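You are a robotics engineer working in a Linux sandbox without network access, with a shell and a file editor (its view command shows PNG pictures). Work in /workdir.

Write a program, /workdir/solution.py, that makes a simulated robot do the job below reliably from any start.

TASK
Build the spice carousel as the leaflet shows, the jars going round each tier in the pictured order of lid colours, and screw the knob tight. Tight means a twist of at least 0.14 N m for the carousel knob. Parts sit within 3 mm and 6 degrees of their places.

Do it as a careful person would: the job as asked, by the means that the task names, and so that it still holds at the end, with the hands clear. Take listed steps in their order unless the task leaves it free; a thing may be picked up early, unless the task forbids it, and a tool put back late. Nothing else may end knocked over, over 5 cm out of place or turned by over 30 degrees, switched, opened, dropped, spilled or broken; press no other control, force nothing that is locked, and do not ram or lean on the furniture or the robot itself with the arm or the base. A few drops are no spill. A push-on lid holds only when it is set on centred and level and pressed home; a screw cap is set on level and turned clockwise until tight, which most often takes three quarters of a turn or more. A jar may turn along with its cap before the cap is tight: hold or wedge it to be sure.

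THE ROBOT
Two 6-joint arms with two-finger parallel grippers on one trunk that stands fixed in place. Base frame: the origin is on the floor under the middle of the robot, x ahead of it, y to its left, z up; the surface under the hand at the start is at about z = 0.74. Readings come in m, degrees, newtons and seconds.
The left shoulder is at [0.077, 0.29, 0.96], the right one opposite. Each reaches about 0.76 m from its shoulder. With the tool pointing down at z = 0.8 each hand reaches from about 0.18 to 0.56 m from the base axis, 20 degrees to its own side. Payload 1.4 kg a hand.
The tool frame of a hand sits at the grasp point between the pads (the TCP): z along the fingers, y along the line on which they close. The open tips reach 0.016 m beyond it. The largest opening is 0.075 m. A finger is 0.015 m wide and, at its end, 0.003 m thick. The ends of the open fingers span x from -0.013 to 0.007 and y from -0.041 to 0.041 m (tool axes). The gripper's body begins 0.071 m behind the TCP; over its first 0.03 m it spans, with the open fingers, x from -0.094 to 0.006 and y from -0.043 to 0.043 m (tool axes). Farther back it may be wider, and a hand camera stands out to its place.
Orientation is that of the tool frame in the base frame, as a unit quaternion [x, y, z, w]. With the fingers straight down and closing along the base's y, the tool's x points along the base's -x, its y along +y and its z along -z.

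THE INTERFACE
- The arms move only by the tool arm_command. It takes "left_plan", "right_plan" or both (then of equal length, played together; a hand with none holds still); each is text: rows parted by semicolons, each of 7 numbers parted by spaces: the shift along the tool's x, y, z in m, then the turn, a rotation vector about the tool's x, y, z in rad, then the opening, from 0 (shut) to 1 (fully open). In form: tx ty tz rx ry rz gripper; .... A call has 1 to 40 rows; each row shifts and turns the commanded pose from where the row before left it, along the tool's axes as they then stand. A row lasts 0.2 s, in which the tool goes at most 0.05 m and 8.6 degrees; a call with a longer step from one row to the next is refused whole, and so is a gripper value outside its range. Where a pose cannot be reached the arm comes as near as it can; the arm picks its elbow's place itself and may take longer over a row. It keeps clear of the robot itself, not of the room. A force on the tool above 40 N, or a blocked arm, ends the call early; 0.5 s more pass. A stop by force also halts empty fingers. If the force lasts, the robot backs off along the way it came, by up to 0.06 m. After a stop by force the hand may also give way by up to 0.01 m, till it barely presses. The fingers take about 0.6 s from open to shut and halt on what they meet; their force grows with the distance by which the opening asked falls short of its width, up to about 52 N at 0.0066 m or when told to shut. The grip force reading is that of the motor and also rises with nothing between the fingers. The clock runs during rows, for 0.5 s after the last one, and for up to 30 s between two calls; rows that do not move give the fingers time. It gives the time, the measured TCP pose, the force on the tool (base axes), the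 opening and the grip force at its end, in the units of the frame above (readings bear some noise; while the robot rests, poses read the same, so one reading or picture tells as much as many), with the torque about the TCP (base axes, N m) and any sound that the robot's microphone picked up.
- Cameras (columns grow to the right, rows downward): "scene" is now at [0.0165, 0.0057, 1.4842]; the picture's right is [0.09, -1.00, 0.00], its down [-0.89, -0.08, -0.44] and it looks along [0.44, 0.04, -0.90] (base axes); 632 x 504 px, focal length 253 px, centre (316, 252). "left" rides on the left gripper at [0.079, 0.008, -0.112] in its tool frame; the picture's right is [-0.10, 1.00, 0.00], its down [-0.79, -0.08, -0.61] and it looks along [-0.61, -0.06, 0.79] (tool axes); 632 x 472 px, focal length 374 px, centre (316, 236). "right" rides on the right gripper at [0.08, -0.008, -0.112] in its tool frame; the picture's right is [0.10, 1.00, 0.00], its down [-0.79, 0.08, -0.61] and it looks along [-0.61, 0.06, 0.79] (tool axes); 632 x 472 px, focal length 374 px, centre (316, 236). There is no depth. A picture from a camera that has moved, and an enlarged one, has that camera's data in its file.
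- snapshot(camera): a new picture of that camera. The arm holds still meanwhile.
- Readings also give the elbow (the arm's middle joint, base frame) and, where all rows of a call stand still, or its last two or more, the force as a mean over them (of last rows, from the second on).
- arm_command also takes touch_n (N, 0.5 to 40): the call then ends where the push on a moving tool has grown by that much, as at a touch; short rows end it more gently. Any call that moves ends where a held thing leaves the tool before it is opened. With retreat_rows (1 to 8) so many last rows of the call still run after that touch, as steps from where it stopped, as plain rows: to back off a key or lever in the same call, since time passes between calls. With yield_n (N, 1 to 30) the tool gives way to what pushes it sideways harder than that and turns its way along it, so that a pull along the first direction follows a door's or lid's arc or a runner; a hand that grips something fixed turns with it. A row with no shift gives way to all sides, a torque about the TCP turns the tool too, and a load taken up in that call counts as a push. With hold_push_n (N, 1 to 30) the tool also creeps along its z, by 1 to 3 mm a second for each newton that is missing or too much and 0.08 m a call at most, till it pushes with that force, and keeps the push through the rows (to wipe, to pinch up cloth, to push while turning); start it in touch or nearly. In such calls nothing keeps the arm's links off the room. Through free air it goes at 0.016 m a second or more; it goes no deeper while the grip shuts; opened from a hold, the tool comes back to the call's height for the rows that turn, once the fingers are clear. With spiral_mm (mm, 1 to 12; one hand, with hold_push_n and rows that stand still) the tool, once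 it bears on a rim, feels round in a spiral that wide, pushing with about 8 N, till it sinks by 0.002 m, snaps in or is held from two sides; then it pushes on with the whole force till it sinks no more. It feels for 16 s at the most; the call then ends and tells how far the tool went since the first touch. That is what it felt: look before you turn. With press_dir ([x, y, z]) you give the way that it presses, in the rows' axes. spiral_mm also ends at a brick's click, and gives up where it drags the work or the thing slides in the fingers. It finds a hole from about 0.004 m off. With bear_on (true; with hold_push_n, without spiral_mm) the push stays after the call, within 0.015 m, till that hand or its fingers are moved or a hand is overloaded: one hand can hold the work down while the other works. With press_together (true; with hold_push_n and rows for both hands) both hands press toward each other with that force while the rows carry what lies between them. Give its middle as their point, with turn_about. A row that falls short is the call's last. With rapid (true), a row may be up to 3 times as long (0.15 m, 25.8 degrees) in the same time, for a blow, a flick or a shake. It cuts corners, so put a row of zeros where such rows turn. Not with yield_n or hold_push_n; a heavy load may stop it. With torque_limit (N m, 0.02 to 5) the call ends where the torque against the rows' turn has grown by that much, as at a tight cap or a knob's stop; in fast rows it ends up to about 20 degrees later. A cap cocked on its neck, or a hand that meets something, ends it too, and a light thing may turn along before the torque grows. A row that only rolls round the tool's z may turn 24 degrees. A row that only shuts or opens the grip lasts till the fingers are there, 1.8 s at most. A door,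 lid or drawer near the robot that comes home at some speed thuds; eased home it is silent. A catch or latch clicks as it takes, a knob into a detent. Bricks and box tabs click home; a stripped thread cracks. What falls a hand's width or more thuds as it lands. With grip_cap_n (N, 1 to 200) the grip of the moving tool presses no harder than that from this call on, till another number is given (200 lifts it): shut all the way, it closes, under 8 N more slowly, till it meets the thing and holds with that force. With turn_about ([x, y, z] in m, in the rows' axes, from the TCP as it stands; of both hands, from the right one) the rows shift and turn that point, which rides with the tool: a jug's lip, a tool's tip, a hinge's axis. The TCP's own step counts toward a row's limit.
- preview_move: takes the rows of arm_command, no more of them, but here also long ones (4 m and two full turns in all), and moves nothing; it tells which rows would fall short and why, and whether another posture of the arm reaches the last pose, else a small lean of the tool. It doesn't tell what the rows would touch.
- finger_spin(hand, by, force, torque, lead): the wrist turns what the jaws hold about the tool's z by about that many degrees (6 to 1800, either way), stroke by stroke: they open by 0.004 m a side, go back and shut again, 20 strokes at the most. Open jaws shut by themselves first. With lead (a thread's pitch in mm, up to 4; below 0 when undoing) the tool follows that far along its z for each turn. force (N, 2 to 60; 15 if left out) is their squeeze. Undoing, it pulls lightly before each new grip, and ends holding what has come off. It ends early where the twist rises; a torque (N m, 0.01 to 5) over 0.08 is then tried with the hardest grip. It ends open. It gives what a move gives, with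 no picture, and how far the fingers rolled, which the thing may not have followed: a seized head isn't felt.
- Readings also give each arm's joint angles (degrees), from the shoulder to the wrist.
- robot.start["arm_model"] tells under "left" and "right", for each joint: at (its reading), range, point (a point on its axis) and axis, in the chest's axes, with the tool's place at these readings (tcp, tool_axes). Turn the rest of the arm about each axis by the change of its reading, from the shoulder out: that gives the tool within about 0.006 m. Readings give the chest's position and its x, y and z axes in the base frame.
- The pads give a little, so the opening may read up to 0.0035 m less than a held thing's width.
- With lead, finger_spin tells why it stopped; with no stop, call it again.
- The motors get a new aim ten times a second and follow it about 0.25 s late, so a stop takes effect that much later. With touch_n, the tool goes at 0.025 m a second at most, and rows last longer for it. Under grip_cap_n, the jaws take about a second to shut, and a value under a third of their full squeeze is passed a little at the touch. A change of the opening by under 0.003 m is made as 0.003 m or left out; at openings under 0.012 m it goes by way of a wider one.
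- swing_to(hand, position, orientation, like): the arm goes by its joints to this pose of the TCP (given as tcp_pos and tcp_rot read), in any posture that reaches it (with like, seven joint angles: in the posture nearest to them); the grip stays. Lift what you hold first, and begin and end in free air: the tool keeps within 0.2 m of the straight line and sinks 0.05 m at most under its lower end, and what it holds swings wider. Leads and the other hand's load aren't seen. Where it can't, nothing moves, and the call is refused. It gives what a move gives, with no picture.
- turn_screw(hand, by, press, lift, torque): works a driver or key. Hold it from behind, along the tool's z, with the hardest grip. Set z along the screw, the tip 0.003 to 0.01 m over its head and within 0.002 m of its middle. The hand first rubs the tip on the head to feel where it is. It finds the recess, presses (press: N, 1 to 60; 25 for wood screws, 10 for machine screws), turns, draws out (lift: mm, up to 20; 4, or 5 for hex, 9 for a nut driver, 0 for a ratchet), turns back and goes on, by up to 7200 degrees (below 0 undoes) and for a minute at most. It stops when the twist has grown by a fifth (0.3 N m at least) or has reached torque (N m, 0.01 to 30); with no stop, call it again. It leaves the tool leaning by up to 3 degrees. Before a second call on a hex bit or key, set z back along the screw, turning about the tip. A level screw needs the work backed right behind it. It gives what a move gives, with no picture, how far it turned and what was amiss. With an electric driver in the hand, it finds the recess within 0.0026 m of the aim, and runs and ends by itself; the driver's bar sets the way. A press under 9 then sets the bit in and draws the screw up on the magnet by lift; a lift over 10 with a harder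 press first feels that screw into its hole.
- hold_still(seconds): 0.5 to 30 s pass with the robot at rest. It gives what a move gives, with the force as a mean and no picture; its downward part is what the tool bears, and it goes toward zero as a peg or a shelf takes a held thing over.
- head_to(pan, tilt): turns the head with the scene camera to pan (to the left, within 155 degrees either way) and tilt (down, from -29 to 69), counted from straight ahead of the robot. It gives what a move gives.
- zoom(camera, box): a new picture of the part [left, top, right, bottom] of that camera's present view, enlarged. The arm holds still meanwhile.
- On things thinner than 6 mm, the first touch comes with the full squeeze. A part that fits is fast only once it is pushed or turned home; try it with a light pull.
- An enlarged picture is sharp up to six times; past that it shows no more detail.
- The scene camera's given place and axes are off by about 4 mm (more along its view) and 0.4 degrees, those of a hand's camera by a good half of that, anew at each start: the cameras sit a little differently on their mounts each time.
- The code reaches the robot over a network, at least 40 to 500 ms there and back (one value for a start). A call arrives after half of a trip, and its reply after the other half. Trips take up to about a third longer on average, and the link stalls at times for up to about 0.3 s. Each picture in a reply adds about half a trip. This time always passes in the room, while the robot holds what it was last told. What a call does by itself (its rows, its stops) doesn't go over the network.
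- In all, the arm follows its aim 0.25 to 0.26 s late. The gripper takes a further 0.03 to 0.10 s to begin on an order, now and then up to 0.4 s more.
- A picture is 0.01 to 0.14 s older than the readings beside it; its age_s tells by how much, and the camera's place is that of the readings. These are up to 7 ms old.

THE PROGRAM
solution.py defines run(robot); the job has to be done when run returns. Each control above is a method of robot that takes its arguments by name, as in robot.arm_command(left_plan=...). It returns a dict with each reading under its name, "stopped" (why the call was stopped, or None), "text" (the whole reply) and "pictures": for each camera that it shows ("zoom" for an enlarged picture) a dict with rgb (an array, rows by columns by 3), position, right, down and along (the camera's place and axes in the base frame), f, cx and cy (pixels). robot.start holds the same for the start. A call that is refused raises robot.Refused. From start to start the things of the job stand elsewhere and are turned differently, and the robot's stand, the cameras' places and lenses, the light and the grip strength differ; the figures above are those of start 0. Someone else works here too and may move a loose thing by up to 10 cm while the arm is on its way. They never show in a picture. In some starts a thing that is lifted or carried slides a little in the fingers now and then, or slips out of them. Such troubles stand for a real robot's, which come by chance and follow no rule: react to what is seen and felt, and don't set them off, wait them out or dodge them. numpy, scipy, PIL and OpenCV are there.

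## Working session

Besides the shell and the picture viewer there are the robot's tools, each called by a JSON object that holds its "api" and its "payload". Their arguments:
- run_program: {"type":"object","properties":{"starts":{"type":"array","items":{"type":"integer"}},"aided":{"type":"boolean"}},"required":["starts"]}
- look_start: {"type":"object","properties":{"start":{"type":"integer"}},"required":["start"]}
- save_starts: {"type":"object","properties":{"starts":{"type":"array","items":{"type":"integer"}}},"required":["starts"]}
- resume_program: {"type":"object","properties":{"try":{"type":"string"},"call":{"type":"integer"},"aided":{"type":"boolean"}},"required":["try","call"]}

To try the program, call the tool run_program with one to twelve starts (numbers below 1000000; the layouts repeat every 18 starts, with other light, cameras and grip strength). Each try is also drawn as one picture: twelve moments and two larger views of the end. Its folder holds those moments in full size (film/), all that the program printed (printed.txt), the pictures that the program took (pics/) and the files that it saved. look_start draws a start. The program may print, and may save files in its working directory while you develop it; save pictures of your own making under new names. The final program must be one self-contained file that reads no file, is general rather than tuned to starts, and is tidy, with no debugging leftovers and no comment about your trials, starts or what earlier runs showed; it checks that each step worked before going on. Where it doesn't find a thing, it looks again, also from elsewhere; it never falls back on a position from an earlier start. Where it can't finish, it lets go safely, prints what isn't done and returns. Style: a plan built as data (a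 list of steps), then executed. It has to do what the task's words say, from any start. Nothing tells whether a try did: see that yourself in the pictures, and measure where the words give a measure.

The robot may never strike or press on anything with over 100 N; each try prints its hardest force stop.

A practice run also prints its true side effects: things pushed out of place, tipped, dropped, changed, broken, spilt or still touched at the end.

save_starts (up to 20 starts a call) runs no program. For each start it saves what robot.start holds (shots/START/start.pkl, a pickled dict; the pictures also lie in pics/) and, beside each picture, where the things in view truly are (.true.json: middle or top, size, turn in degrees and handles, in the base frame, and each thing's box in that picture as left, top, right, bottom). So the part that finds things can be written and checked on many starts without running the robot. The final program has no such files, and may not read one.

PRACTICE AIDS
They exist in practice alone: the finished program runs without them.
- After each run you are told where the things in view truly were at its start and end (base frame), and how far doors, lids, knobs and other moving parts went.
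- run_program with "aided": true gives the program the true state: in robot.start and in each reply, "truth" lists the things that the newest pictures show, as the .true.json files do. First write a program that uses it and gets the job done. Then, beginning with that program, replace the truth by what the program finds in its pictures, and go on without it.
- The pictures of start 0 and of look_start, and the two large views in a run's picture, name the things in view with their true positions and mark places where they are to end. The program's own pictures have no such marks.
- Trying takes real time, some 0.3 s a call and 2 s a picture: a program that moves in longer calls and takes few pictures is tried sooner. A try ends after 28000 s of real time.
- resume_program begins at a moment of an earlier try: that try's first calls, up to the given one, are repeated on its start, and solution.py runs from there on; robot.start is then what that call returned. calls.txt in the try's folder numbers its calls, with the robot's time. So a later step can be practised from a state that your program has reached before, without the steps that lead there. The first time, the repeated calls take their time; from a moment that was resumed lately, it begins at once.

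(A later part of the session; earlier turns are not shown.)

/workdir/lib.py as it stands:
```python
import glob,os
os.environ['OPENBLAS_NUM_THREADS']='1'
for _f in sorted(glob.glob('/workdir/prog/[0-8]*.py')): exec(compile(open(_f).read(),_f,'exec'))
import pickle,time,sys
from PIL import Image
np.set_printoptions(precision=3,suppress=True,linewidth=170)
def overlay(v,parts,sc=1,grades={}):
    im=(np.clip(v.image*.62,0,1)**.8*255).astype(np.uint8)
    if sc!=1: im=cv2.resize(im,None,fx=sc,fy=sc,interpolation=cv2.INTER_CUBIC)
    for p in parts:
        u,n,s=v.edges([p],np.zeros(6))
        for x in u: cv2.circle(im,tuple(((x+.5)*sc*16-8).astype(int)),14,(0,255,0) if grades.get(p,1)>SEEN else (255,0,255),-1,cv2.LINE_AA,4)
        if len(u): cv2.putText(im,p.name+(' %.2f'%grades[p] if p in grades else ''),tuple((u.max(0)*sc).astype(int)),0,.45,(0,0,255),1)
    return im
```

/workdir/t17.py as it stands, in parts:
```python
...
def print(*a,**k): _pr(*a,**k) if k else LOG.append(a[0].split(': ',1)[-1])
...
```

```bash
cd /workdir && cat prog/50_planning.py prog/60_arm.py
```

```text
# ---------------------------------------------------------------------------- planning

class Trouble(Exception):
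    """A step did not go as it should."""


class Tight(Trouble):
    """A turn has met the torque that was to end it; its argument is the clockwise torque that remains."""


LIMIT_SLACK = 4 * DEG
TILTS = np.arange(-35, 66, 5) * DEG
HEADINGS = np.arange(0, 360, 10) * DEG
LIFTS = np.array([0, 30, 60, 90]) * MM
SPARE = 8 * MM  # room beside a part for each finger as it comes
LOOSE = 4 * MM  # the same as it lets go

# One way for a hand to be at a part: the tool's pose, and how high and which way it can rise from there.
Stance = namedtuple("Stance", "cost tool lift slanted")
NO_STANCE = Stance(np.inf, None, 0, False)


def grips(shape, frame):
    """Ways to take a part that stands or lies at a pose: a cost, and tool poses that all hold it alike."""
    if frame[2, 2] > 0.7:
        for tips, tilt in grid(shape.tips, TILTS):
            tool = tool_turn(0, tilt) @ pose(-PAD)
            tool = raised(tool, tips - carry(tool, FINGER[0])[:, 2].min())
            yield (tilt - 12 * DEG) ** 2 + (tips < shape.tips[0]), frame @ pose(turn=outer(HEADINGS, Z)) @ tool
        return
    holds = [(rank, quarter, band[:2].mean()) for rank, band in enumerate(shape.bands) for quarter in (0, 2)]
    holds += [(1, quarter, shape.height / 2) for quarter in (1, 3) if shape.height < 60 * MM]
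    for rank, quarter, level in holds:
        between = carry(frame, outer([level], Z))[0]
        for tilt, lean in grid(np.arange(-45, 46, 5), (0,) if quarter % 2 else (0, -20, 20)) * DEG:
            tool = tool_turn(bearing(frame[:, 2]) + quarter * np.pi / 2, tilt)
            tool = pose(between, lean * frame[:3, 2]) @ tool @ pose(-PAD)
            finger = FINGER[0] + (shape.width(inverse(tool) @ frame) / 2 + SPARE) * Y
            lowest = carry(tool, np.vstack([finger, finger * (1, -1, 1)]))[:, 2].min()
            short = max(0, TABLE + 2.5 * MM - lowest) / -tool[2, 2]
            yield 0.3 * tilt**2 + 2 * abs(lean) + rank + (short / (5 * MM)) ** 2, (tool @ pose(-short * Z))[None]


def holding_tools(held, place, headings=HEADINGS, lean=0):
    """The tool's poses, for some headings, that have a held part at a place, leaning by an angle."""
    down = tool_turn(0, 0)
    axis = (down @ held)[:3, 2]
    side = np.cross(axis, Z)
    righting = pose(turn=side / (norm(side) + 1e-12) * (np.arccos(axis[2].clip(-1, 1)) - lean))
    tools = pose(turn=outer(headings, Z)) @ righting @ down
    return pose(place - place_of(tools @ held)) @ tools


def heading_of(tool):
    return bearing(tool[:, 1]) - np.pi / 2


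class Room:
    """What one arm has to keep clear of, and the search for poses and paths that do."""

    def __init__(self, world, hand, opening, load=None, but=(), extra=()):
        self.world, self.hand = world, hand
        self.skin = self.gripper = hand.skin(opening)
        if load:
            self.skin = np.vstack([self.skin, carry(load.local(), load.shape.skin)])
        self.rods = np.vstack([world.rods(but=[load, *but]).rows, PLINTHS.rows, *extra])
        self.blocks = [PLATE, *world.leaflet]

    def distance(self, points):
        """From each point to the nearest thing but the table, up to 0.1 m."""
        ends, reach = self.rods[:, :6].reshape(-1, 2, 3), self.rods[:, 6:] + 0.1
        near = ((ends.min(1) - reach < points.max(0)) & (ends.max(1) + reach > points.min(0))).all(1)
        gaps = [solid.distance(points) for solid in [Rods(self.rods[near]), *self.blocks]]
        right, left = self.world.sides
        return np.min(gaps + [points[:, 1] - right, left - points[:, 1]], 0).clip(max=0.1)

    def clearance(self, joints, at_table=False):
        """The room around the arm and under the hand; at the table the fingertips do not count for that."""
        frames = self.hand.frames(joints)
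        skin, places = carry(frames[6], self.skin), place_of(frames)
        limbs = np.vstack([np.linspace(places[2], places[3], 5), np.linspace(places[3], places[4], 3)])
        around = min(self.distance(skin).min(), self.distance(limbs).min() - 0.06,
                     self.hand.keep_out(joints, self.gripper)[0] + 3 * MM)
        return around, skin[self.skin[:, 2] < (-40 * MM if at_table else 1), 2].min() - TABLE

    def stance(self, tools, lifts=LIFTS, needed=2, slanted=False):
        """The best of some tool poses, each reached down through the first lifts at least."""
        joints = self.hand.solve(raised(tools[:, None], lifts, slanted))
        slacks = np.minimum.accumulate(slack(joints), 1)
        costs = np.exp(-slacks / (6 * DEG)) + 0.15 * np.arange(len(lifts))[::-1] + 0.05 * joints[:, :1, 5] ** 2
        costs += self.world.random.uniform(0, self.world.unrest, (len(tools), 1))
        costs[~(slacks > LIMIT_SLACK)] = costs[:, :needed - 1] = np.inf
        best = NO_STANCE
        for i in np.argsort(costs.min(1)):
            gap, crowding = np.inf, 0
            for k, posture in enumerate(joints[i]):
                if costs[i, k:].min() + crowding >= best.cost:
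                    break
                gap = min(gap, *self.clearance(posture, at_table=True))
                crowding = 4 * np.exp(-gap / (5 * MM)) if gap > 2 * MM else np.inf
                if costs[i, k] + crowding < best.cost:
                    best = Stance(costs[i, k] + crowding, tools[i], lifts[k], slanted)
        return best

    def path(self, goal):
        """Postures from here to a goal: the straight way in the joints, bulged as little as will do.

        If it can, the hand passes above the height of the loose parts, as these may be moved meanwhile.
        """
        shares = (1 - np.cos(np.linspace(0, np.pi, 41))) / 2
        straight = self.hand.joints + outer(shares, goal - self.hand.joints)
        ends = np.array([self.clearance(joints) for joints in straight[[0, -1]]]) - 3 * MM
        bulges = self.world.random.normal((0, -12, -6, 0, 0, 0), (10, 14, 16, 10, 5, 5), (200, 6)) * DEG
        bulges[:, 3] -= bulges[:, 1] + bulges[:, 2]
        bulges = np.vstack([np.zeros(6), bulges[np.argsort(norm(bulges, axis=1))]])
        order = np.argsort(np.arange(len(shares)) % 5 != 2, kind="stable")
        for margins, slopes in (((25, 85), (0.2, 0.5)), ((15, 75), (0.1, 0.3)), ((10, 15), (0.05, 0.1))):
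            for bulge in bulges:
                path = straight + outer(np.sqrt(np.sin(np.pi * shares).clip(0)), bulge)
                path[1:-1] = path[1:-1].clip(LOWEST + LIMIT_SLACK, HIGHEST - LIMIT_SLACK)
                places = place_of(self.hand.frames(path)[:, 6])
                away = norm(places[:, None] - places[[0, -1]], axis=2)
                wanted = np.minimum((ends + outer(away, slopes)).min(1), np.array(margins) * MM)
                if all((self.clearance(path[i]) > wanted[i]).all() for i in order):
                    return path
        raise Trouble("there is no clear way for the arm")

# ---------------------------------------------------------------------------- moving an arm

def posture_read(hand, reply):
    """The joints from a reply, their coarse angles refined by the tool's pose."""
    swing, shoulder, _, elbow, pitch, bend, roll = reply[f"{hand.side}_joint angles"]
    sign = hand.sign
    joints = np.array([-sign * swing, shoulder, elbow - 90, pitch - 90, sign * (bend - 90), sign * roll]) * DEG
    tool = pose(reply[f"{hand.side}_tcp_pos"], Rotation.from_quat(reply[f"{hand.side}_tcp_rot"]).as_rotvec())
    frames = chain(hand.base, joints)
    miss = np.r_[place_of(tool) - place_of(frames[6]), turn_of(tool @ inverse(frames[6]))]
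    weight = 0.04 * DEG / spread(0.1, 0.05)
    slopes = joint_twists(frames, place_of(tool)) * weight[:, None]
    return joints + np.linalg.solve(slopes.T @ slopes + np.eye(6), slopes.T @ (miss * weight))


class Arm(Hand):
    """Moves an arm whose joints stick until the aim leads them by their friction band."""

    BAND = np.array([0.5, 0.35, 0.5, 0.85, 0.75, 0.87]) * DEG
    BAND_GROWTH = np.array([0, 0.125, 0.11, 0.35, 1, 0]) * DEG  # for each N m that the joint bears
    SOFTNESS = np.repeat([0.72, 5.7], 3) * DEG  # for each N m
    SHAKE = np.array([1, 1, -1, 1, 1, 1])  # with these signs a shake moves the fingertips least

    def __init__(self, robot, world, side):
        super().__init__(world.belief, side)
        self.robot, self.world = robot, world
        self.load = None  # the part in the hand
        self.way_out = None  # among the parts: the height that the tool has to rise to first, and whether slanted
        self.friction = np.ones(6)  # of this arm, relative to the usual
        self.bias, self.asked = np.zeros(6), FULL_OPENING
        self.read(robot.start)
        self.aim = self.joints
        mount = inverse(chain(self.base, self.joints)[6]) @ camera_pose(robot.start["pictures"][side])
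        self.camera = Body(world.belief, self, mount, spread(2, 0.2))
        self.parked = np.array([50 * self.sign, -12, 12, -8, 0, 0]) * DEG

    def read(self, reply):
        self.joints, self.opening = posture_read(self, reply), reply[f"{self.side}_width"]
        self.belief.forget(self.play, self.PLAY)

    def band(self, joints):
        return self.friction * (self.BAND + self.BAND_GROWTH * abs(gravity_torques(chain(self.base, joints))))

    def droop(self, joints):
        """How far beyond their aim the joints come to rest under the arm's and the load's weight."""
        frames, weight = chain(self.base, joints), self.load.shape.weight if self.load else 0
        lift = joint_twists(frames, place_of(frames[..., 6:, :, :]))[..., 2, :]
        return self.bias + self.SOFTNESS * (0.04 * gravity_torques(frames) - weight * lift)

    def anchor(self, joints):
        """Give the motors an absolute aim, close to where they are, for the rows to count from."""
        self.aim = self.allowed(joints)
        tool = chain(self.base, self.aim)[6]
        turn = Rotation.from_matrix(tool[:3, :3]).as_quat()
        try:
            self.read(self.robot.swing_to(hand=self.side, position=place_of(tool).tolist(), orientation=turn.tolist()))
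        except self.robot.Refused:
            pass

    def allowed(self, aim):
        """The nearest aim that the controller follows without falling short."""
        gap, way = self.keep_out(aim, self.skin(max(self.opening, self.asked)))
        shifted = solve_joints(self.base, pose(-gap * way) @ chain(self.base, aim)[6]) if gap < 0 else aim
        return np.clip(aim if np.isnan(shifted).any() else shifted, LOWEST + DEG / 2, HIGHEST - DEG / 2)

    def send(self, aims, **options):
        """Play one row for each aim, or more where a row would be too long."""
        longest = spread(48, 8.3)[2:4] * (2.9 if options.get("rapid") else 1)
        rows = []
        for aim in map(self.allowed, aims):
            for count in range(2, 99):
                tools = chain(self.base, np.linspace(self.aim, aim, count))[:, 6]
                steps = inverse(tools[:-1]) @ tools[1:]
                steps = np.c_[place_of(steps), turn_of(steps)]
                if (norm(steps.reshape(-1, 2, 3), axis=2) < longest).all():
                    break
            rows += [" ".join(f"{x:.7f}" for x in (*step, self.asked / FULL_OPENING)) for step in steps]
            self.aim = aim
        for first in range(0, len(rows), 40):
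            try:
                reply = self.robot.arm_command(**{f"{self.side}_plan": ";".join(rows[first:first + 40])}, **options)
                self.read(reply)
                stop = reply["stopped"] or "out of reach" in reply["text"] and "out of reach"
            except self.robot.Refused as refusal:
                stop = str(refusal)
            if stop:
                self.anchor(self.joints)
                if "torque grew" in stop:
                    raise Tight(-reply[f"{self.side}_torque"][2])
                raise Trouble(f"the {self.side} arm was stopped: {stop}")

    def follow(self, path, pace, free=True, **options):
        """Go through postures at a pace (m for each row), each joint led by its friction band."""
        places = place_of(chain(self.base, path)[:, 6])
        steps = np.maximum(norm(np.diff(places, axis=0), axis=1), 0.25 * abs(np.diff(path, axis=0)).max(1))
        way = np.r_[0, np.cumsum(steps + 1e-9)]
        marks = way[-1] * (1 - np.cos(np.linspace(0, np.pi, 3 + int(way[-1] / pace)))) / 2
        postures = np.column_stack([np.interp(marks, way, angles) for angles in path.T])
        reached, lead, aims = path[0].copy(), np.zeros(6), postures - self.droop(postures)
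        for i in range(1, len(postures)):
            ahead = postures[min(i + 1, len(postures) - 1)]
            moving = abs(ahead - reached) > 0.15 * DEG
            lead[moving], reached[moving] = np.sign(ahead - reached)[moving], postures[i, moving]
            aims[i] += lead * self.band(postures[i])
        self.send([*aims[1:], aims[-1], aims[-1], path[-1] - self.droop(path[-1])], **options)
        if free:
            sure = lead * (path[-1] - postures[len(postures) // 2]) > 1.5 * DEG
            lag = lead * (path[-1] - self.joints) / self.band(path[-1])
            self.friction = (self.friction * (1 + 0.15 * sure * lag.clip(-1, 1))).clip(0.5, 1.8)

    def travel(self, goal):
        """Go to a posture by a way that is clear."""
        path = Room(self.world, self, max(self.opening, self.asked), self.load).path(goal)
        self.bias = np.zeros(6)
        self.belief.loosen(self.offsets, self.PLAY / 3)
        self.follow(path, 0.03)
        self.anchor(self.aim)

    def posture(self, tool):
        joints = self.solve(tool)
        if np.min(slack(joints)) < DEG:
            raise Trouble("a pose is out of reach")
        return joints

    def glide(self, tool, pace=0.012, free=True):
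        """Take the tool along a straight line."""
        here = self.pose()
        twist = np.r_[place_of(tool) - place_of(here), turn_of(tool @ inverse(here))]
        path = self.posture(twisted(here, outer(np.linspace(0, 1, 12)[1:], twist)))
        self.follow(np.vstack([self.joints, path]), pace, free)

    def dive(self, tool, slanted=False):
        """Go down among the parts."""
        self.way_out = self.pose()[2, 3], slanted
        self.glide(tool)

    def rise(self):
        """Come up from among the parts."""
        if self.way_out:
            here, (height, slanted) = self.pose(), self.way_out
            tools = raised(here, np.linspace(0, max(0, height - here[2, 3]), 9), slanted)
            reached = np.cumprod(slack(self.solve(tools)) > 1.5 * DEG).sum()
            if reached > 1:
                self.glide(tools[reached - 1])
            self.way_out = None

    def settle(self, tool, rows=16, free=True):
        """Come to a pose close by, under a fading shake of the aim that undoes the friction."""
        if free:
            self.anchor(self.aim)
        goal = self.posture(tool)
        band, droop = self.band(goal), self.droop(goal)
        centres = goal + outer(np.linspace(1, -1, rows).clip(0), self.joints - goal) * (not free)
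        shake = np.linspace(1.55, 0.7, rows) * np.resize([1, 1, -1, -1], rows)
        self.send([*(centres - droop + outer(shake, self.SHAKE * band)), goal - droop], rapid=True)
        if free:
            self.bias = (self.bias + 0.5 * (self.joints - goal)).clip(-band / 3, band / 3)

    def open(self, width):
        self.asked = min(width, FULL_OPENING)
        self.send([self.aim] * 3)

    def shut(self, force):
        self.asked = 0
        self.send([self.aim] * 5, grip_cap_n=force)
```

View /tmp/m.png

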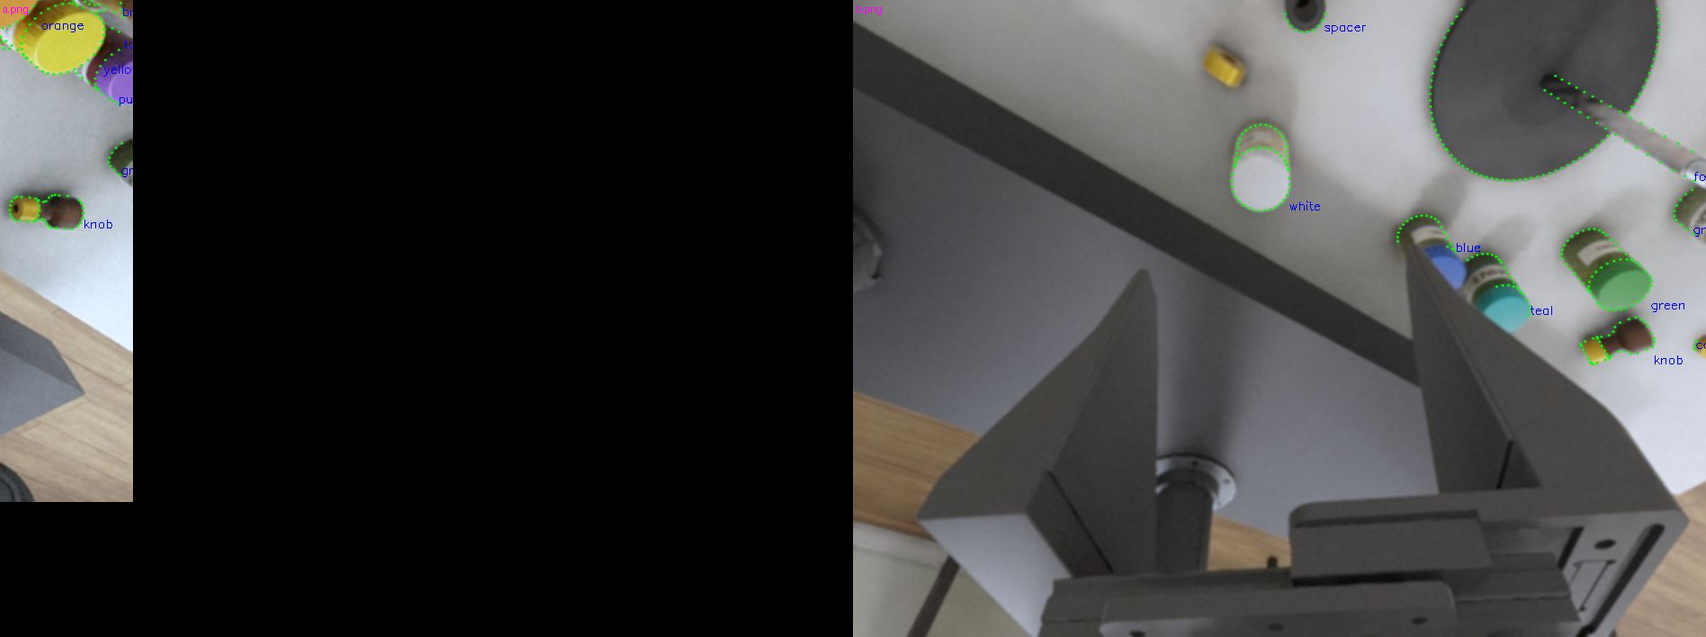

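```bash
cd /workdir && cat t62.py; cat rec.py; cat dev/spy.py; cat dev/x9.py; ls runs/025_start75 | head -80; grep -n -i "search\|found\|spacer" runs/025_start75/dev.txt | head -40
```

```text
exec(open('rec.py').read())
run=sys.argv[1];R={n:(name,k,r) for n,name,k,r in load(run)}
def pano(job,n):
    tiles=[[pic(R[n-7+4*j+i][2]['pictures']['zoom']) for i in range(4)] for j in range(2)]
    for a in job.arms: a.read(R[n-8][2])
    return View(job.world,job.scene,{**tiles[0][0],'rgb':np.vstack([np.hstack([t['rgb'] for t in row]) for row in tiles])})
for s,n,name in [a.split(',') for a in sys.argv[2:]]:
    job=state(run,int(s));w=job.world;p=job.part(name);job.lose(p);v=pano(job,int(n));w.check(v)
    print(name,[ (t['centre'],t['yaw'],t['tilt']) for t in R[int(n)][2]['truth'] if tname(t['name'])==name],'missing',[q.name for q in w.missing()])
    for f in v.lying_spots(p)[:8]:
        p.attach(None,f,ON_TABLE);fit=v.fit([p],widest=4*MM*v.focal/norm(place_of(f)-v.eye))
        print(carry(f,p.shape.middle)[0],'%.0f'%(bearing(f[:,2])/DEG),w.is_free(p,f),fit and '%.2f res %.2f'%(fit.grade,v.resemblance(p,fit.frame)),w.rate(v,[p],f)[0])
    w.search(v);print(p.known,p.middle())
exec(open('/workdir/lib.py').read())
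NAMES={'chili':'red','paprika':'orange','turmeric':'yellow','cumin':'brown','pepper':'black','garlic':'white','oregano':'green','mint':'teal','thyme':'blue','sumac':'purple','ginger':'pink','sage':'grey'}
def tname(n):
    w=n.split()
    return NAMES.get(w[0]) or next((k for k in ('foot','turntable','collar','spacer','knob') if k in w),n)
def load(run):
    R=pickle.load(open(f'/workdir/runs/{run}/rec.pkl','rb'))
    return R
def pic(p):
    return {**p,'rgb':cv2.imdecode(p['rgb'],1) if np.ndim(p['rgb'])<3 else p['rgb']}
class _U(pickle.Unpickler):
    def persistent_load(s,i):
        return None if i=='robot' else globals()[i[4:]] if i.startswith('cls') else SHAPES[i[6:]]
def state(run,n): return _U(open(f'/workdir/runs/{run}/state_{n:04d}.pkl','rb')).load()


# ======================================================================== development harness
import pickle, time, traceback, json, os
np.set_printoptions(precision=2, suppress=True, linewidth=200)
_NAMES={'chili':'red','paprika':'orange','turmeric':'yellow','cumin':'brown','pepper':'black','garlic':'white','oregano':'green','mint':'teal','thyme':'blue','sumac':'purple','ginger':'pink','sage':'grey'}
def _name(n):
    w=n.split()
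    return _NAMES.get(w[0]) or next((k for k in ('foot','turntable','collar','spacer','knob') if k in w),n)
_LOG=open('dev.txt','w');_S=dict(n=0,t=0,truth=[],rec=[])
def say(*a): print(*a,file=_LOG,flush=True)
class Spy:
    def __init__(s,r): s._r=r;s.start=r.start;s.Refused=r.Refused
    def __getattr__(s,name):
        f=getattr(s._r,name)
        def call(**k):
            _S['n']+=1
            try: r=f(**k)
            except s.Refused as e: say('#%d %s REFUSED %s'%(_S['n'],name,e));raise
            _S['t']=r.get('time_s',_S['t'])
            if r.get('truth'): _S['truth']=r['truth'];_S['tn']=_S['n']
            _S['rec'].append((_S['n'],name,k,{**r,'pictures':{c:{**p,'rgb':cv2.imencode('.jpg',np.asarray(p['rgb']),[1,97,cv2.IMWRITE_JPEG_SAMPLING_FACTOR,cv2.IMWRITE_JPEG_SAMPLING_FACTOR_444])[1]} for c,p in r.get('pictures',{}).items()}}))
            for l in r.get('text','').split('\n'):
                if 'leant' in l: print('LEANT',_S['n'],l)
            if name not in('snapshot','zoom'):
                h=k.get('hand') or ('left' if 'left_plan' in k else 'right')
                o={a:(b.count(';')+1 if a.endswith('plan') else b) for a,b in k.items() if a not in('position','orientation')}
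                x={a:b for a,b in r.items() if b and not a.startswith(('left_','right_','chest','head','time_s','text','pictures','truth','left joints','right joints'))}
                say('#%d %.1fs %s %s F%s T%s w%.1f g%.0f'%(_S['n'],_S['t'],name,o,r.get(h+'_wrist_force'),r.get(h+'_torque'),r.get(h+'_width',0)/MM,r.get(h+'_finger_force',0)),x or '')
            return r
        return call
def _overlay(v,parts,grades):
    im=(np.clip(v.image*.62,0,1)**.8*255).astype(np.uint8);sc=1.5 if im.shape[1]<1000 else 1
    if sc!=1: im=cv2.resize(im,None,fx=sc,fy=sc,interpolation=cv2.INTER_CUBIC)
    for p in parts:
        u,n,s=v.edges([p],np.zeros(6))
        for x in u: cv2.circle(im,tuple(((x+.5)*sc*16-8).astype(int)),14,(0,255,0) if grades.get(p,1)>SEEN else (255,0,255),-1,cv2.LINE_AA,4)
        if len(u): cv2.putText(im,p.name+(' %.2f'%grades[p] if p in grades else ''),tuple((u.max(0)*sc).astype(int)),0,.45,(0,0,255),1)
    return im
def _truth_of(p):
    T=_S['truth'];T=T['things'] if isinstance(T,dict) else T
    c=[t for t in T if _name(t['name'])==p.name]
    return min(c,key=lambda t:norm(p.middle()[0]-t['centre'])) if c else None
def _wrap(cls,name,after=None,before=None):
    f=getattr(cls,name)
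    def g(self,*a,**k):
        if before: before(self,*a,**k)
        r=f(self,*a,**k)
        if after: after(self,r,*a,**k)
        return r
    setattr(cls,name,g)
def _after_take_in(world,grades,view,*a,**k):
    job=_S['job'];grades=grades or {}
    cam=view.camera.parent.side if view.camera.parent else 'scene'
    cv2.imwrite('ov_%04d.jpg'%_S['n'],_overlay(view,job.world.known(),grades)[...,::-1],[1,80])
    say('#%d view %s:'%(_S['n'],cam),' '.join('%s %.2f'%(p.name,g) for p,g in grades.items()),'| missing',[p.name for p in job.world.missing()])
    if _S.get('tn')==_S['n']:
        out=[]
        for p in [job.world.foot]+[a.load for a in job.arms if a.load]+[_S.get('part')]:
            t=p and _truth_of(p)
            if t and p.name not in [o[0] for o in out]: out.append((p.name,(p.middle()[0]-t['centre'])/MM,'tilt %.1f/%s'%(np.arccos(p.pose()[2,2].clip(-1,1))/DEG,t['tilt']),t['centre'],t['yaw']))
        say('      belief-truth',*[x for o in out for x in o])
_plain_check=World.check
def _check(w,v):
    g=_plain_check(w,v);_S['checks']=_S.get('checks',0)+1
    if not v.camera.parent: _after_take_in(w,g,v)
    return g
World.check=_check
_wrap(World,'check_from_hand',lambda w,g,v:(_after_take_in(w,g,v),_S['checks']>1 and say('      REALIGN tries',_S['checks'])),lambda w,v:_S.update(checks=0))
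def _before_search(w,v): _S['miss']=w.missing()
def _after_search(w,r,v):
    if _S['miss']:
        say('#%d search found'%_S['n'],[(p.name,(place_of(p.pose())[:2]/MM).round().tolist(),'' if p.upright() else 'lying') for p in _S['miss'] if p.known],'missing',[p.name for p in w.missing()])
        cv2.imwrite('ov_%04ds.jpg'%_S['n'],_overlay(v,w.known(),{})[...,::-1],[1,80])
_wrap(World,'search',_after_search,_before_search)
_wrap(View,'leaflet',lambda v,r:say('leaflet',r[0],place_of(r[1]),turn_of(r[1])/DEG))
_wrap(Job,'prepare',before=lambda job:_S.update(job=job))
_print=print
def print(*a,**k):
    _print(*a,**k)
    if 'file' not in k: say('PRINT',*a)
_wrap(Arm,'follow',lambda a,r,path,*x,**k:say('      follow',a.side,'q',a.joints/DEG,'err',(a.joints-path[-1])/DEG,'mm',(place_of(chain(a.base,a.joints)[6])-place_of(chain(a.base,path[-1])[6]))/MM,'fric',a.friction))
_wrap(Arm,'settle',lambda a,r,tool,*x,**k:say('      settle',a.side,'err',(a.joints-a.solve(tool))/DEG,'mm',(place_of(a.pose())-place_of(tool))/MM,'bias',a.bias/DEG))
def _after_choose(job,c,part,*a,**k):
    _S['part']=part
    say('   choice',part.name,c.arm and '%s cost %.2f tilt %.0f head %.0f lift %.0f'%(c.arm.side,c.cost,np.arcsin(-c.stance.tool[2,0])/DEG,heading_of(c.stance.tool)/DEG,c.stance.lift/MM))
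def _before_take(job,part,arm,st):
    _S['part']=part
    say('   choice',part.name,'%s cost %.2f tilt %.0f head %.0f lift %.0f slant %d'%(arm.side,st.cost,np.arcsin(-st.tool[2,0])/DEG,heading_of(st.tool)/DEG,st.lift/MM,st.slanted),'at',place_of(part.pose())/MM)
_wrap(Job,'grasp',before=_before_take)
_wrap(Job,'spin',before=lambda job,tier,turn:say('   SPIN %.0f'%(turn/DEG)))
_wrap(Job,'bring',before=lambda job,arm,st,*a,**k:say('   bring cost %.2f tilt %.0f head %.0f lift %.0f'%(st.cost,np.arcsin(-st.tool[2,0])/DEG,heading_of(st.tool)/DEG,st.lift/MM),'to',place_of(st.tool@arm.load.local())/MM))
class _P(pickle.Pickler):
    def persistent_id(s,o):
        if isinstance(o,Spy): return 'robot'
        if isinstance(o,type) and globals().get(o.__name__) is o: return 'cls '+o.__name__
        if isinstance(o,Shape): return 'shape '+next(k for k,v in SHAPES.items() if v is o)
class _U(pickle.Unpickler):
    def persistent_load(s,i):
        return s.robot if i=='robot' else globals()[i[4:]] if i.startswith('cls') else SHAPES[i[6:]]
def save_state(job,tag):
    with open('state_%04d.pkl'%_S['n'],'wb') as f: _P(f).dump(job)
    say('=== state at call',_S['n'],tag,'t=%.0f cpu=%.0f'%(_S['t'],time.process_time()))
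def load_state(spy,path):
    u=_U(open(path,'rb'));u.robot=spy;_S['n']=int(path[-8:-4]);_S['job']=u.load();return _S['job']
_wrap(Job,'do',before=lambda job,*a:save_state(job,a))
_real_run=run
def run(robot):
    spy=Spy(robot)
    try: (globals().get('experiment') or _real_run)(spy)
    except Exception:
        say(traceback.format_exc());print(traceback.format_exc().splitlines()[-1])
    finally:
        pickle.dump([(0,'start',{},robot.start)]+_S['rec'],open('rec.pkl','wb'));print('calls',_S['n'],'t',_S['t'],'cpu %.0f'%time.process_time())
def experiment(robot):
    R=np.random.default_rng(int(abs(robot.start['left_tcp_pos'][0])*1e4)+int(abs(robot.start['right_tcp_pos'][1])*1e4))
    plain=Job.take;done=set()
    def take(job,part,arm,stance):
        if part in done or R.random()>.22: return plain(job,part,arm,stance)
        done.add(part);job.grasp(part,arm,stance)
        h=min(R.uniform(.04,.08),stance.lift);tool=raised(arm.pose(),h,stance.slanted)
        arm.glide(tool)
        if part.name!='turntable' and part.upright() and R.random()<.7:
            try: arm.glide(tool@pose(turn=R.choice([-1,1])*22*DEG*Y))
            except Trouble: pass
        arm.open(part.width()+14*MM)
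        raise Trouble('FORCED DROP of %s from %.0f mm'%(part.name,h/MM))
    Job.take=take
    _real_run(robot)
calls.txt
dev.txt
film
film.png
ov_0015.jpg
ov_0015s.jpg
ov_0018.jpg
ov_0021.jpg
ov_0026.jpg
ov_0029.jpg
ov_0032.jpg
ov_0033.jpg
ov_0035.jpg
ov_0038.jpg
ov_0039.jpg
ov_0042.jpg
ov_0044.jpg
ov_0045.jpg
ov_0050.jpg
ov_0051.jpg
ov_0056.jpg
ov_0057.jpg
ov_0059.jpg
ov_0062.jpg
ov_0063.jpg
ov_0066.jpg
ov_0068.jpg
ov_0069.jpg
ov_0074.jpg
ov_0077.jpg
ov_0078.jpg
ov_0080.jpg
ov_0083.jpg
ov_0084.jpg
ov_0087.jpg
ov_0089.jpg
ov_0092.jpg
ov_0096.jpg
ov_0101.jpg
ov_0102.jpg
ov_0104.jpg
ov_0107.jpg
ov_0108.jpg
ov_0111.jpg
ov_0113.jpg
ov_0116.jpg
ov_0120.jpg
ov_0123.jpg
ov_0124.jpg
ov_0126.jpg
ov_0129.jpg
ov_0130.jpg
ov_0133.jpg
ov_0135.jpg
ov_0138.jpg
ov_0141.jpg
ov_0145.jpg
ov_0148.jpg
ov_0149.jpg
ov_0151.jpg
ov_0167.jpg
ov_0167s.jpg
ov_0171.jpg
ov_0172.jpg
ov_0174.jpg
ov_0177.jpg
ov_0180.jpg
ov_0181.jpg
ov_0184.jpg
ov_0186.jpg
ov_0190.jpg
ov_0193.jpg
ov_0194.jpg
ov_0196.jpg
ov_0199.jpg
ov_0200.jpg
ov_0203.jpg
ov_0205.jpg
ov_0208.jpg
ov_0212.jpg
9:#15 view scene:  | missing ['foot', 'collar', 'turntable', 'white', 'black', 'brown', 'yellow', 'orange', 'red', 'spacer', 'turntable', 'collar', 'knob', 'grey', 'pink', 'purple', 'blue', 'teal', 'green']
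11:#15 search found [('foot', [417.0, -55.0], ''), ('collar', [298.0, -115.0], ''), ('turntable', [513.0, 296.0], ''), ('white', [350.0, 141.0], ''), ('black', [489.0, -278.0], ''), ('brown', [292.0, -408.0], ''), ('yellow', [238.0, 97.0], ''), ('orange', [501.0, -189.0], ''), ('red', [451.0, 88.0], ''), ('spacer', [394.0, 63.0], ''), ('turntable', [457.0, -446.0], ''), ('collar', [229.0, 19.0], ''), ('knob', [249.0, -276.0], 'lying'), ('grey', [412.0, -251.0], ''), ('pink', [296.0, 21.0], ''), ('purple', [385.0, -181.0], ''), ('blue', [556.0, -83.0], ''), ('teal', [572.0, 29.0], ''), ('green', [349.0, -320.0], '')] missing []
15:#18 view left: turntable 0.99 red 0.96 teal 0.98 blue 1.00 spacer 0.99 foot 1.00 | missing []
33:#29 view right: white 0.94 pink 0.99 spacer 0.99 foot 1.00 collar 0.96 collar 0.98 red 1.00 | missing []
41:#32 view right: foot 1.00 turntable 0.90 purple 0.91 yellow 0.99 blue 0.96 red 0.96 pink 0.96 collar 0.95 spacer 1.00 collar 0.98 | missing []
43:#33 view scene: foot 0.99 pink 0.96 red 0.98 yellow 0.95 spacer 1.00 collar 0.91 knob 0.97 collar 0.93 | missing []
47:#35 view right: foot 1.00 yellow 0.92 collar 0.98 blue 0.67 purple 0.90 collar 1.00 spacer 1.00 | missing []
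52:#38 view right: foot 1.00 purple 0.89 yellow 0.97 blue 0.95 red 0.98 pink 0.99 collar 1.00 turntable 0.87 collar 1.00 spacer 1.00 | missing []
55:#39 view scene: foot 0.96 red 0.96 teal 1.00 blue 0.83 spacer 1.00 white 0.99 | missing []
60:#42 view right: turntable 0.98 foot 0.97 blue 0.98 red 0.98 white 0.85 collar 0.98 spacer 1.00 teal 1.00 | missing []
64:#44 view right: turntable 0.99 foot 0.96 red 0.98 blue 0.98 white 0.89 collar 0.97 spacer 1.00 orange 0.94 | missing []
66:#45 view scene: foot 0.99 purple 0.97 red 0.96 teal 0.98 spacer 0.99 pink 0.97 collar 0.98 blue 1.00 | missing []
75:#50 view right: turntable 0.99 foot 0.98 red 0.98 blue 0.99 white 0.88 teal 1.00 spacer 1.00 | missing []
77:#51 view scene: foot 0.98 purple 0.97 pink 0.97 red 0.97 spacer 1.00 collar 0.93 blue 0.98 teal 1.00 orange 0.96 | missing []
101:#63 view scene: foot 0.99 red 0.98 purple 0.98 orange 1.00 teal 1.00 blue 0.99 spacer 0.99 grey 0.87 collar 0.93 black 0.99 white 0.98 | missing []
112:#69 view scene: turntable 0.97 foot 1.00 purple 0.98 red 0.98 orange 1.00 spacer 0.99 grey 0.86 pink 1.00 collar 0.89 black 0.97 white 1.00 | missing []
128:#77 view left: turntable 0.96 turntable 0.89 red 0.98 pink 0.85 foot 0.73 teal 0.96 blue 0.99 green 0.90 purple 0.91 knob 0.98 brown 0.91 white 0.99 spacer 0.97 grey 0.89 orange 0.92 | missing []
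130:#78 view scene: turntable 0.99 pink 0.94 red 0.95 yellow 0.96 white 0.96 spacer 0.98 foot 0.98 collar 0.95 | missing []
139:#83 view left: turntable 0.97 turntable 0.88 white 0.83 red 0.98 pink 0.87 teal 0.95 green 0.90 purple 0.93 knob 0.97 brown 0.87 foot 0.58 grey 0.96 spacer 0.99 black 0.89 | missing []
142:#84 view scene: turntable 0.95 red 0.96 teal 0.99 blue 0.95 foot 0.95 orange 1.00 purple 0.99 spacer 0.99 white 0.55 pink 1.00 | missing []
187:#108 view scene: turntable 0.95 purple 0.99 orange 0.99 teal 0.98 blue 0.96 foot 0.97 white 0.85 spacer 0.99 red 0.94 grey 0.91 pink 1.00 | missing []
229:#130 view scene: turntable 0.94 purple 0.99 orange 0.99 grey 0.90 pink 0.92 foot 0.97 white 0.88 teal 1.00 black 0.95 blue 0.94 spacer 1.00 | missing []
234:#133 view right: turntable 0.96 brown 0.95 blue 0.97 red 0.98 black 0.99 foot 0.94 spacer 1.00 pink 0.98 teal 1.00 | missing []
238:#135 view right: turntable 0.91 brown 0.90 blue 0.98 red 1.00 orange 0.92 pink 0.92 spacer 1.00 black 0.89 | missing []
243:#138 view right: turntable 0.91 brown 0.93 blue 0.97 orange 0.96 red 1.00 pink 0.99 spacer 1.00 black 0.94 | missing []
248:#141 view right: turntable 0.91 brown 0.86 blue 0.98 orange 0.97 red 0.98 pink 0.98 spacer 1.00 black 0.91 | missing []
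255:#145 view right: turntable 0.97 blue 0.99 black 0.95 white 0.97 red 0.98 teal 0.97 brown 0.99 foot 0.91 spacer 1.00 pink 1.00 | missing []
283:#167 view scene: turntable 0.98 turntable 0.96 knob 0.94 pink 0.97 green 0.96 orange 1.00 red 0.98 grey 0.92 purple 0.97 teal 1.00 foot 1.00 blue 0.99 white 0.90 brown 0.95 spacer 0.98 collar 0.93 black 0.99 | missing ['yellow']
285:#167 search found [('yellow', [217.0, 121.0], '')] missing []
315:#184 view right: turntable 0.92 yellow 0.85 orange 1.00 red 0.99 brown 0.93 white 0.94 teal 1.00 spacer 1.00 foot 0.95 grey 1.00 | missing []
319:#186 view right: turntable 0.94 yellow 0.88 purple 0.94 orange 0.98 red 0.96 spacer 1.00 grey 0.96 teal 1.00 brown 0.84 white 0.83 | missing []
326:#190 view right: turntable 0.95 orange 1.00 red 0.99 brown 0.95 black 0.94 foot 0.93 white 0.92 teal 1.00 yellow 0.96 spacer 1.00 grey 1.00 blue 0.97 | missing []
347:#200 view scene: turntable 0.90 purple 0.95 pink 0.92 red 0.95 yellow 0.89 brown 0.94 foot 0.99 spacer 1.00 white 0.85 collar 0.91 black 0.92 | missing []
352:#203 view right: turntable 0.97 orange 0.94 red 0.94 collar 0.99 spacer 1.00 pink 0.97 yellow 1.00 foot 0.93 white 1.00 | missing []
356:#205 view right: turntable 0.94 orange 0.97 red 0.93 yellow 0.95 white 0.82 foot 0.83 collar 1.00 spacer 1.00 | missing []
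361:#208 view right: turntable 0.93 red 0.94 orange 0.98 yellow 0.94 foot 0.94 white 0.85 collar 0.99 spacer 1.00 pink 1.00 | missing []
368:#212 view right: turntable 0.85 red 0.97 orange 0.99 pink 0.98 collar 1.00 spacer 1.00 yellow 0.99 foot 0.91 white 0.94 | missing []
380:#218 view scene: turntable 0.92 red 0.97 pink 0.95 blue 0.98 orange 0.96 white 0.91 yellow 0.90 foot 1.00 teal 0.96 spacer 0.99 black 0.97 brown 0.88 | missing []
384:#220 view left: turntable 0.89 red 0.96 spacer 0.97 white 0.89 teal 0.94 foot 0.42 | missing []
397:#235 view scene: turntable 0.98 turntable 0.91 knob 0.96 pink 0.99 green 0.96 grey 0.90 purple 0.96 teal 1.00 white 0.92 blue 0.98 yellow 0.96 brown 0.96 orange 0.96 foot 0.99 spacer 0.97 collar 0.93 black 0.98 | missing ['red']
```

```bash
cd /workdir && grep -n "search found\|PRINT\|FORCED" runs/025_start75/dev.txt | tail -n +2 | head -30; ls runs/025_start75/*s.jpg; python t62.py 025_start75 265,289,spacer; python - <<'E'
import cv2
im=cv2.imread('/workdir/runs/025_start75/ov_0289s.jpg');print(im.shape)
cv2.imwrite('/tmp/m.png',cv2.resize(im,None,fx=.7,fy=.7,interpolation=cv2.INTER_AREA))
E
```

```text
276:PRINT load yellow: FORCED DROP of yellow from 68 mm
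285:#167 search found [('yellow', [217.0, 121.0], '')] missing []
390:PRINT load red: FORCED DROP of red from 68 mm
399:#235 search found [('red', [452.0, 86.0], '')] missing []
474:PRINT thread spacer: FORCED DROP of spacer from 47 mm
483:#286 search found [] missing ['spacer']
489:#289 search found [('spacer', [181.0, 115.0], 'lying')] missing []
490:PRINT thread spacer: there is no grip on the spacer part
491:PRINT thread spacer: there is no grip on the spacer part
492:PRINT thread spacer: there is no grip on the spacer part
493:PRINT thread spacer: there is no grip on the spacer part
494:PRINT thread spacer: there is no grip on the spacer part
495:PRINT thread spacer: there is no grip on the spacer part
496:PRINT thread spacer: there is no grip on the spacer part
497:PRINT Giving up: 8 attempts failed
501:PRINT Not done: thread spacer; thread turntable; thread collar; thread knob; tighten knob; load grey; load pink; load purple; load blue; load teal; load green; inspect upper tier
502:PRINT calls 291 t 631.2 cpu 119
runs/025_start75/ov_0015s.jpg
runs/025_start75/ov_0167s.jpg
runs/025_start75/ov_0235s.jpg
runs/025_start75/ov_0286s.jpg
runs/025_start75/ov_0289s.jpg
(708, 948, 3)Traceback (most recent call last):
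  File "/workdir/t62.py", line 8, in <module>
    job=state(run,int(s));w=job.world;p=job.part(name);job.lose(p);v=pano(job,int(n));w.check(v)
                                                                     ~~~~^^^^^^^^^^^^
  File "/workdir/t62.py", line 4, in pano
    tiles=[[pic(R[n-7+4*j+i][2]['pictures']['zoom']) for i in range(4)] for j in range(2)]
                ~~~~~~~~~~~~~~~~~~~~~~~~~~~^^^^^^^^
KeyError: 'zoom'
```

```bash
cd /workdir && python t62.py 025_start75 265,286,spacer; python - <<'E'
import cv2,numpy as np
a=cv2.imread('/workdir/runs/025_start75/ov_0286s.jpg');b=cv2.imread('/workdir/runs/025_start75/ov_0289s.jpg');print(a.shape,b.shape)
a=a[100:808,700:1600]
cv2.imwrite('/tmp/m.png',np.hstack([a,b]))
E
```

```text
spacer [([0.459, 0.052, 0.751], 75.0, 90)] missing ['spacer']
[0.146 0.032 0.752] 144 True None [0.]
[0.146 0.032 0.752] -36 True None [0.]
[0.14  0.036 0.752] 0 True None [0.]
[0.14  0.036 0.752] 180 True None [0.]
[0.144 0.032 0.752] -12 True None [0.]
[0.144 0.032 0.752] 168 True None [0.]
[0.144 0.032 0.752] 156 True None [0.]
[0.144 0.032 0.752] -24 True None [0.]
False [[0.454 0.046 0.765]]
(1008, 2528, 3) (708, 948, 3)
```

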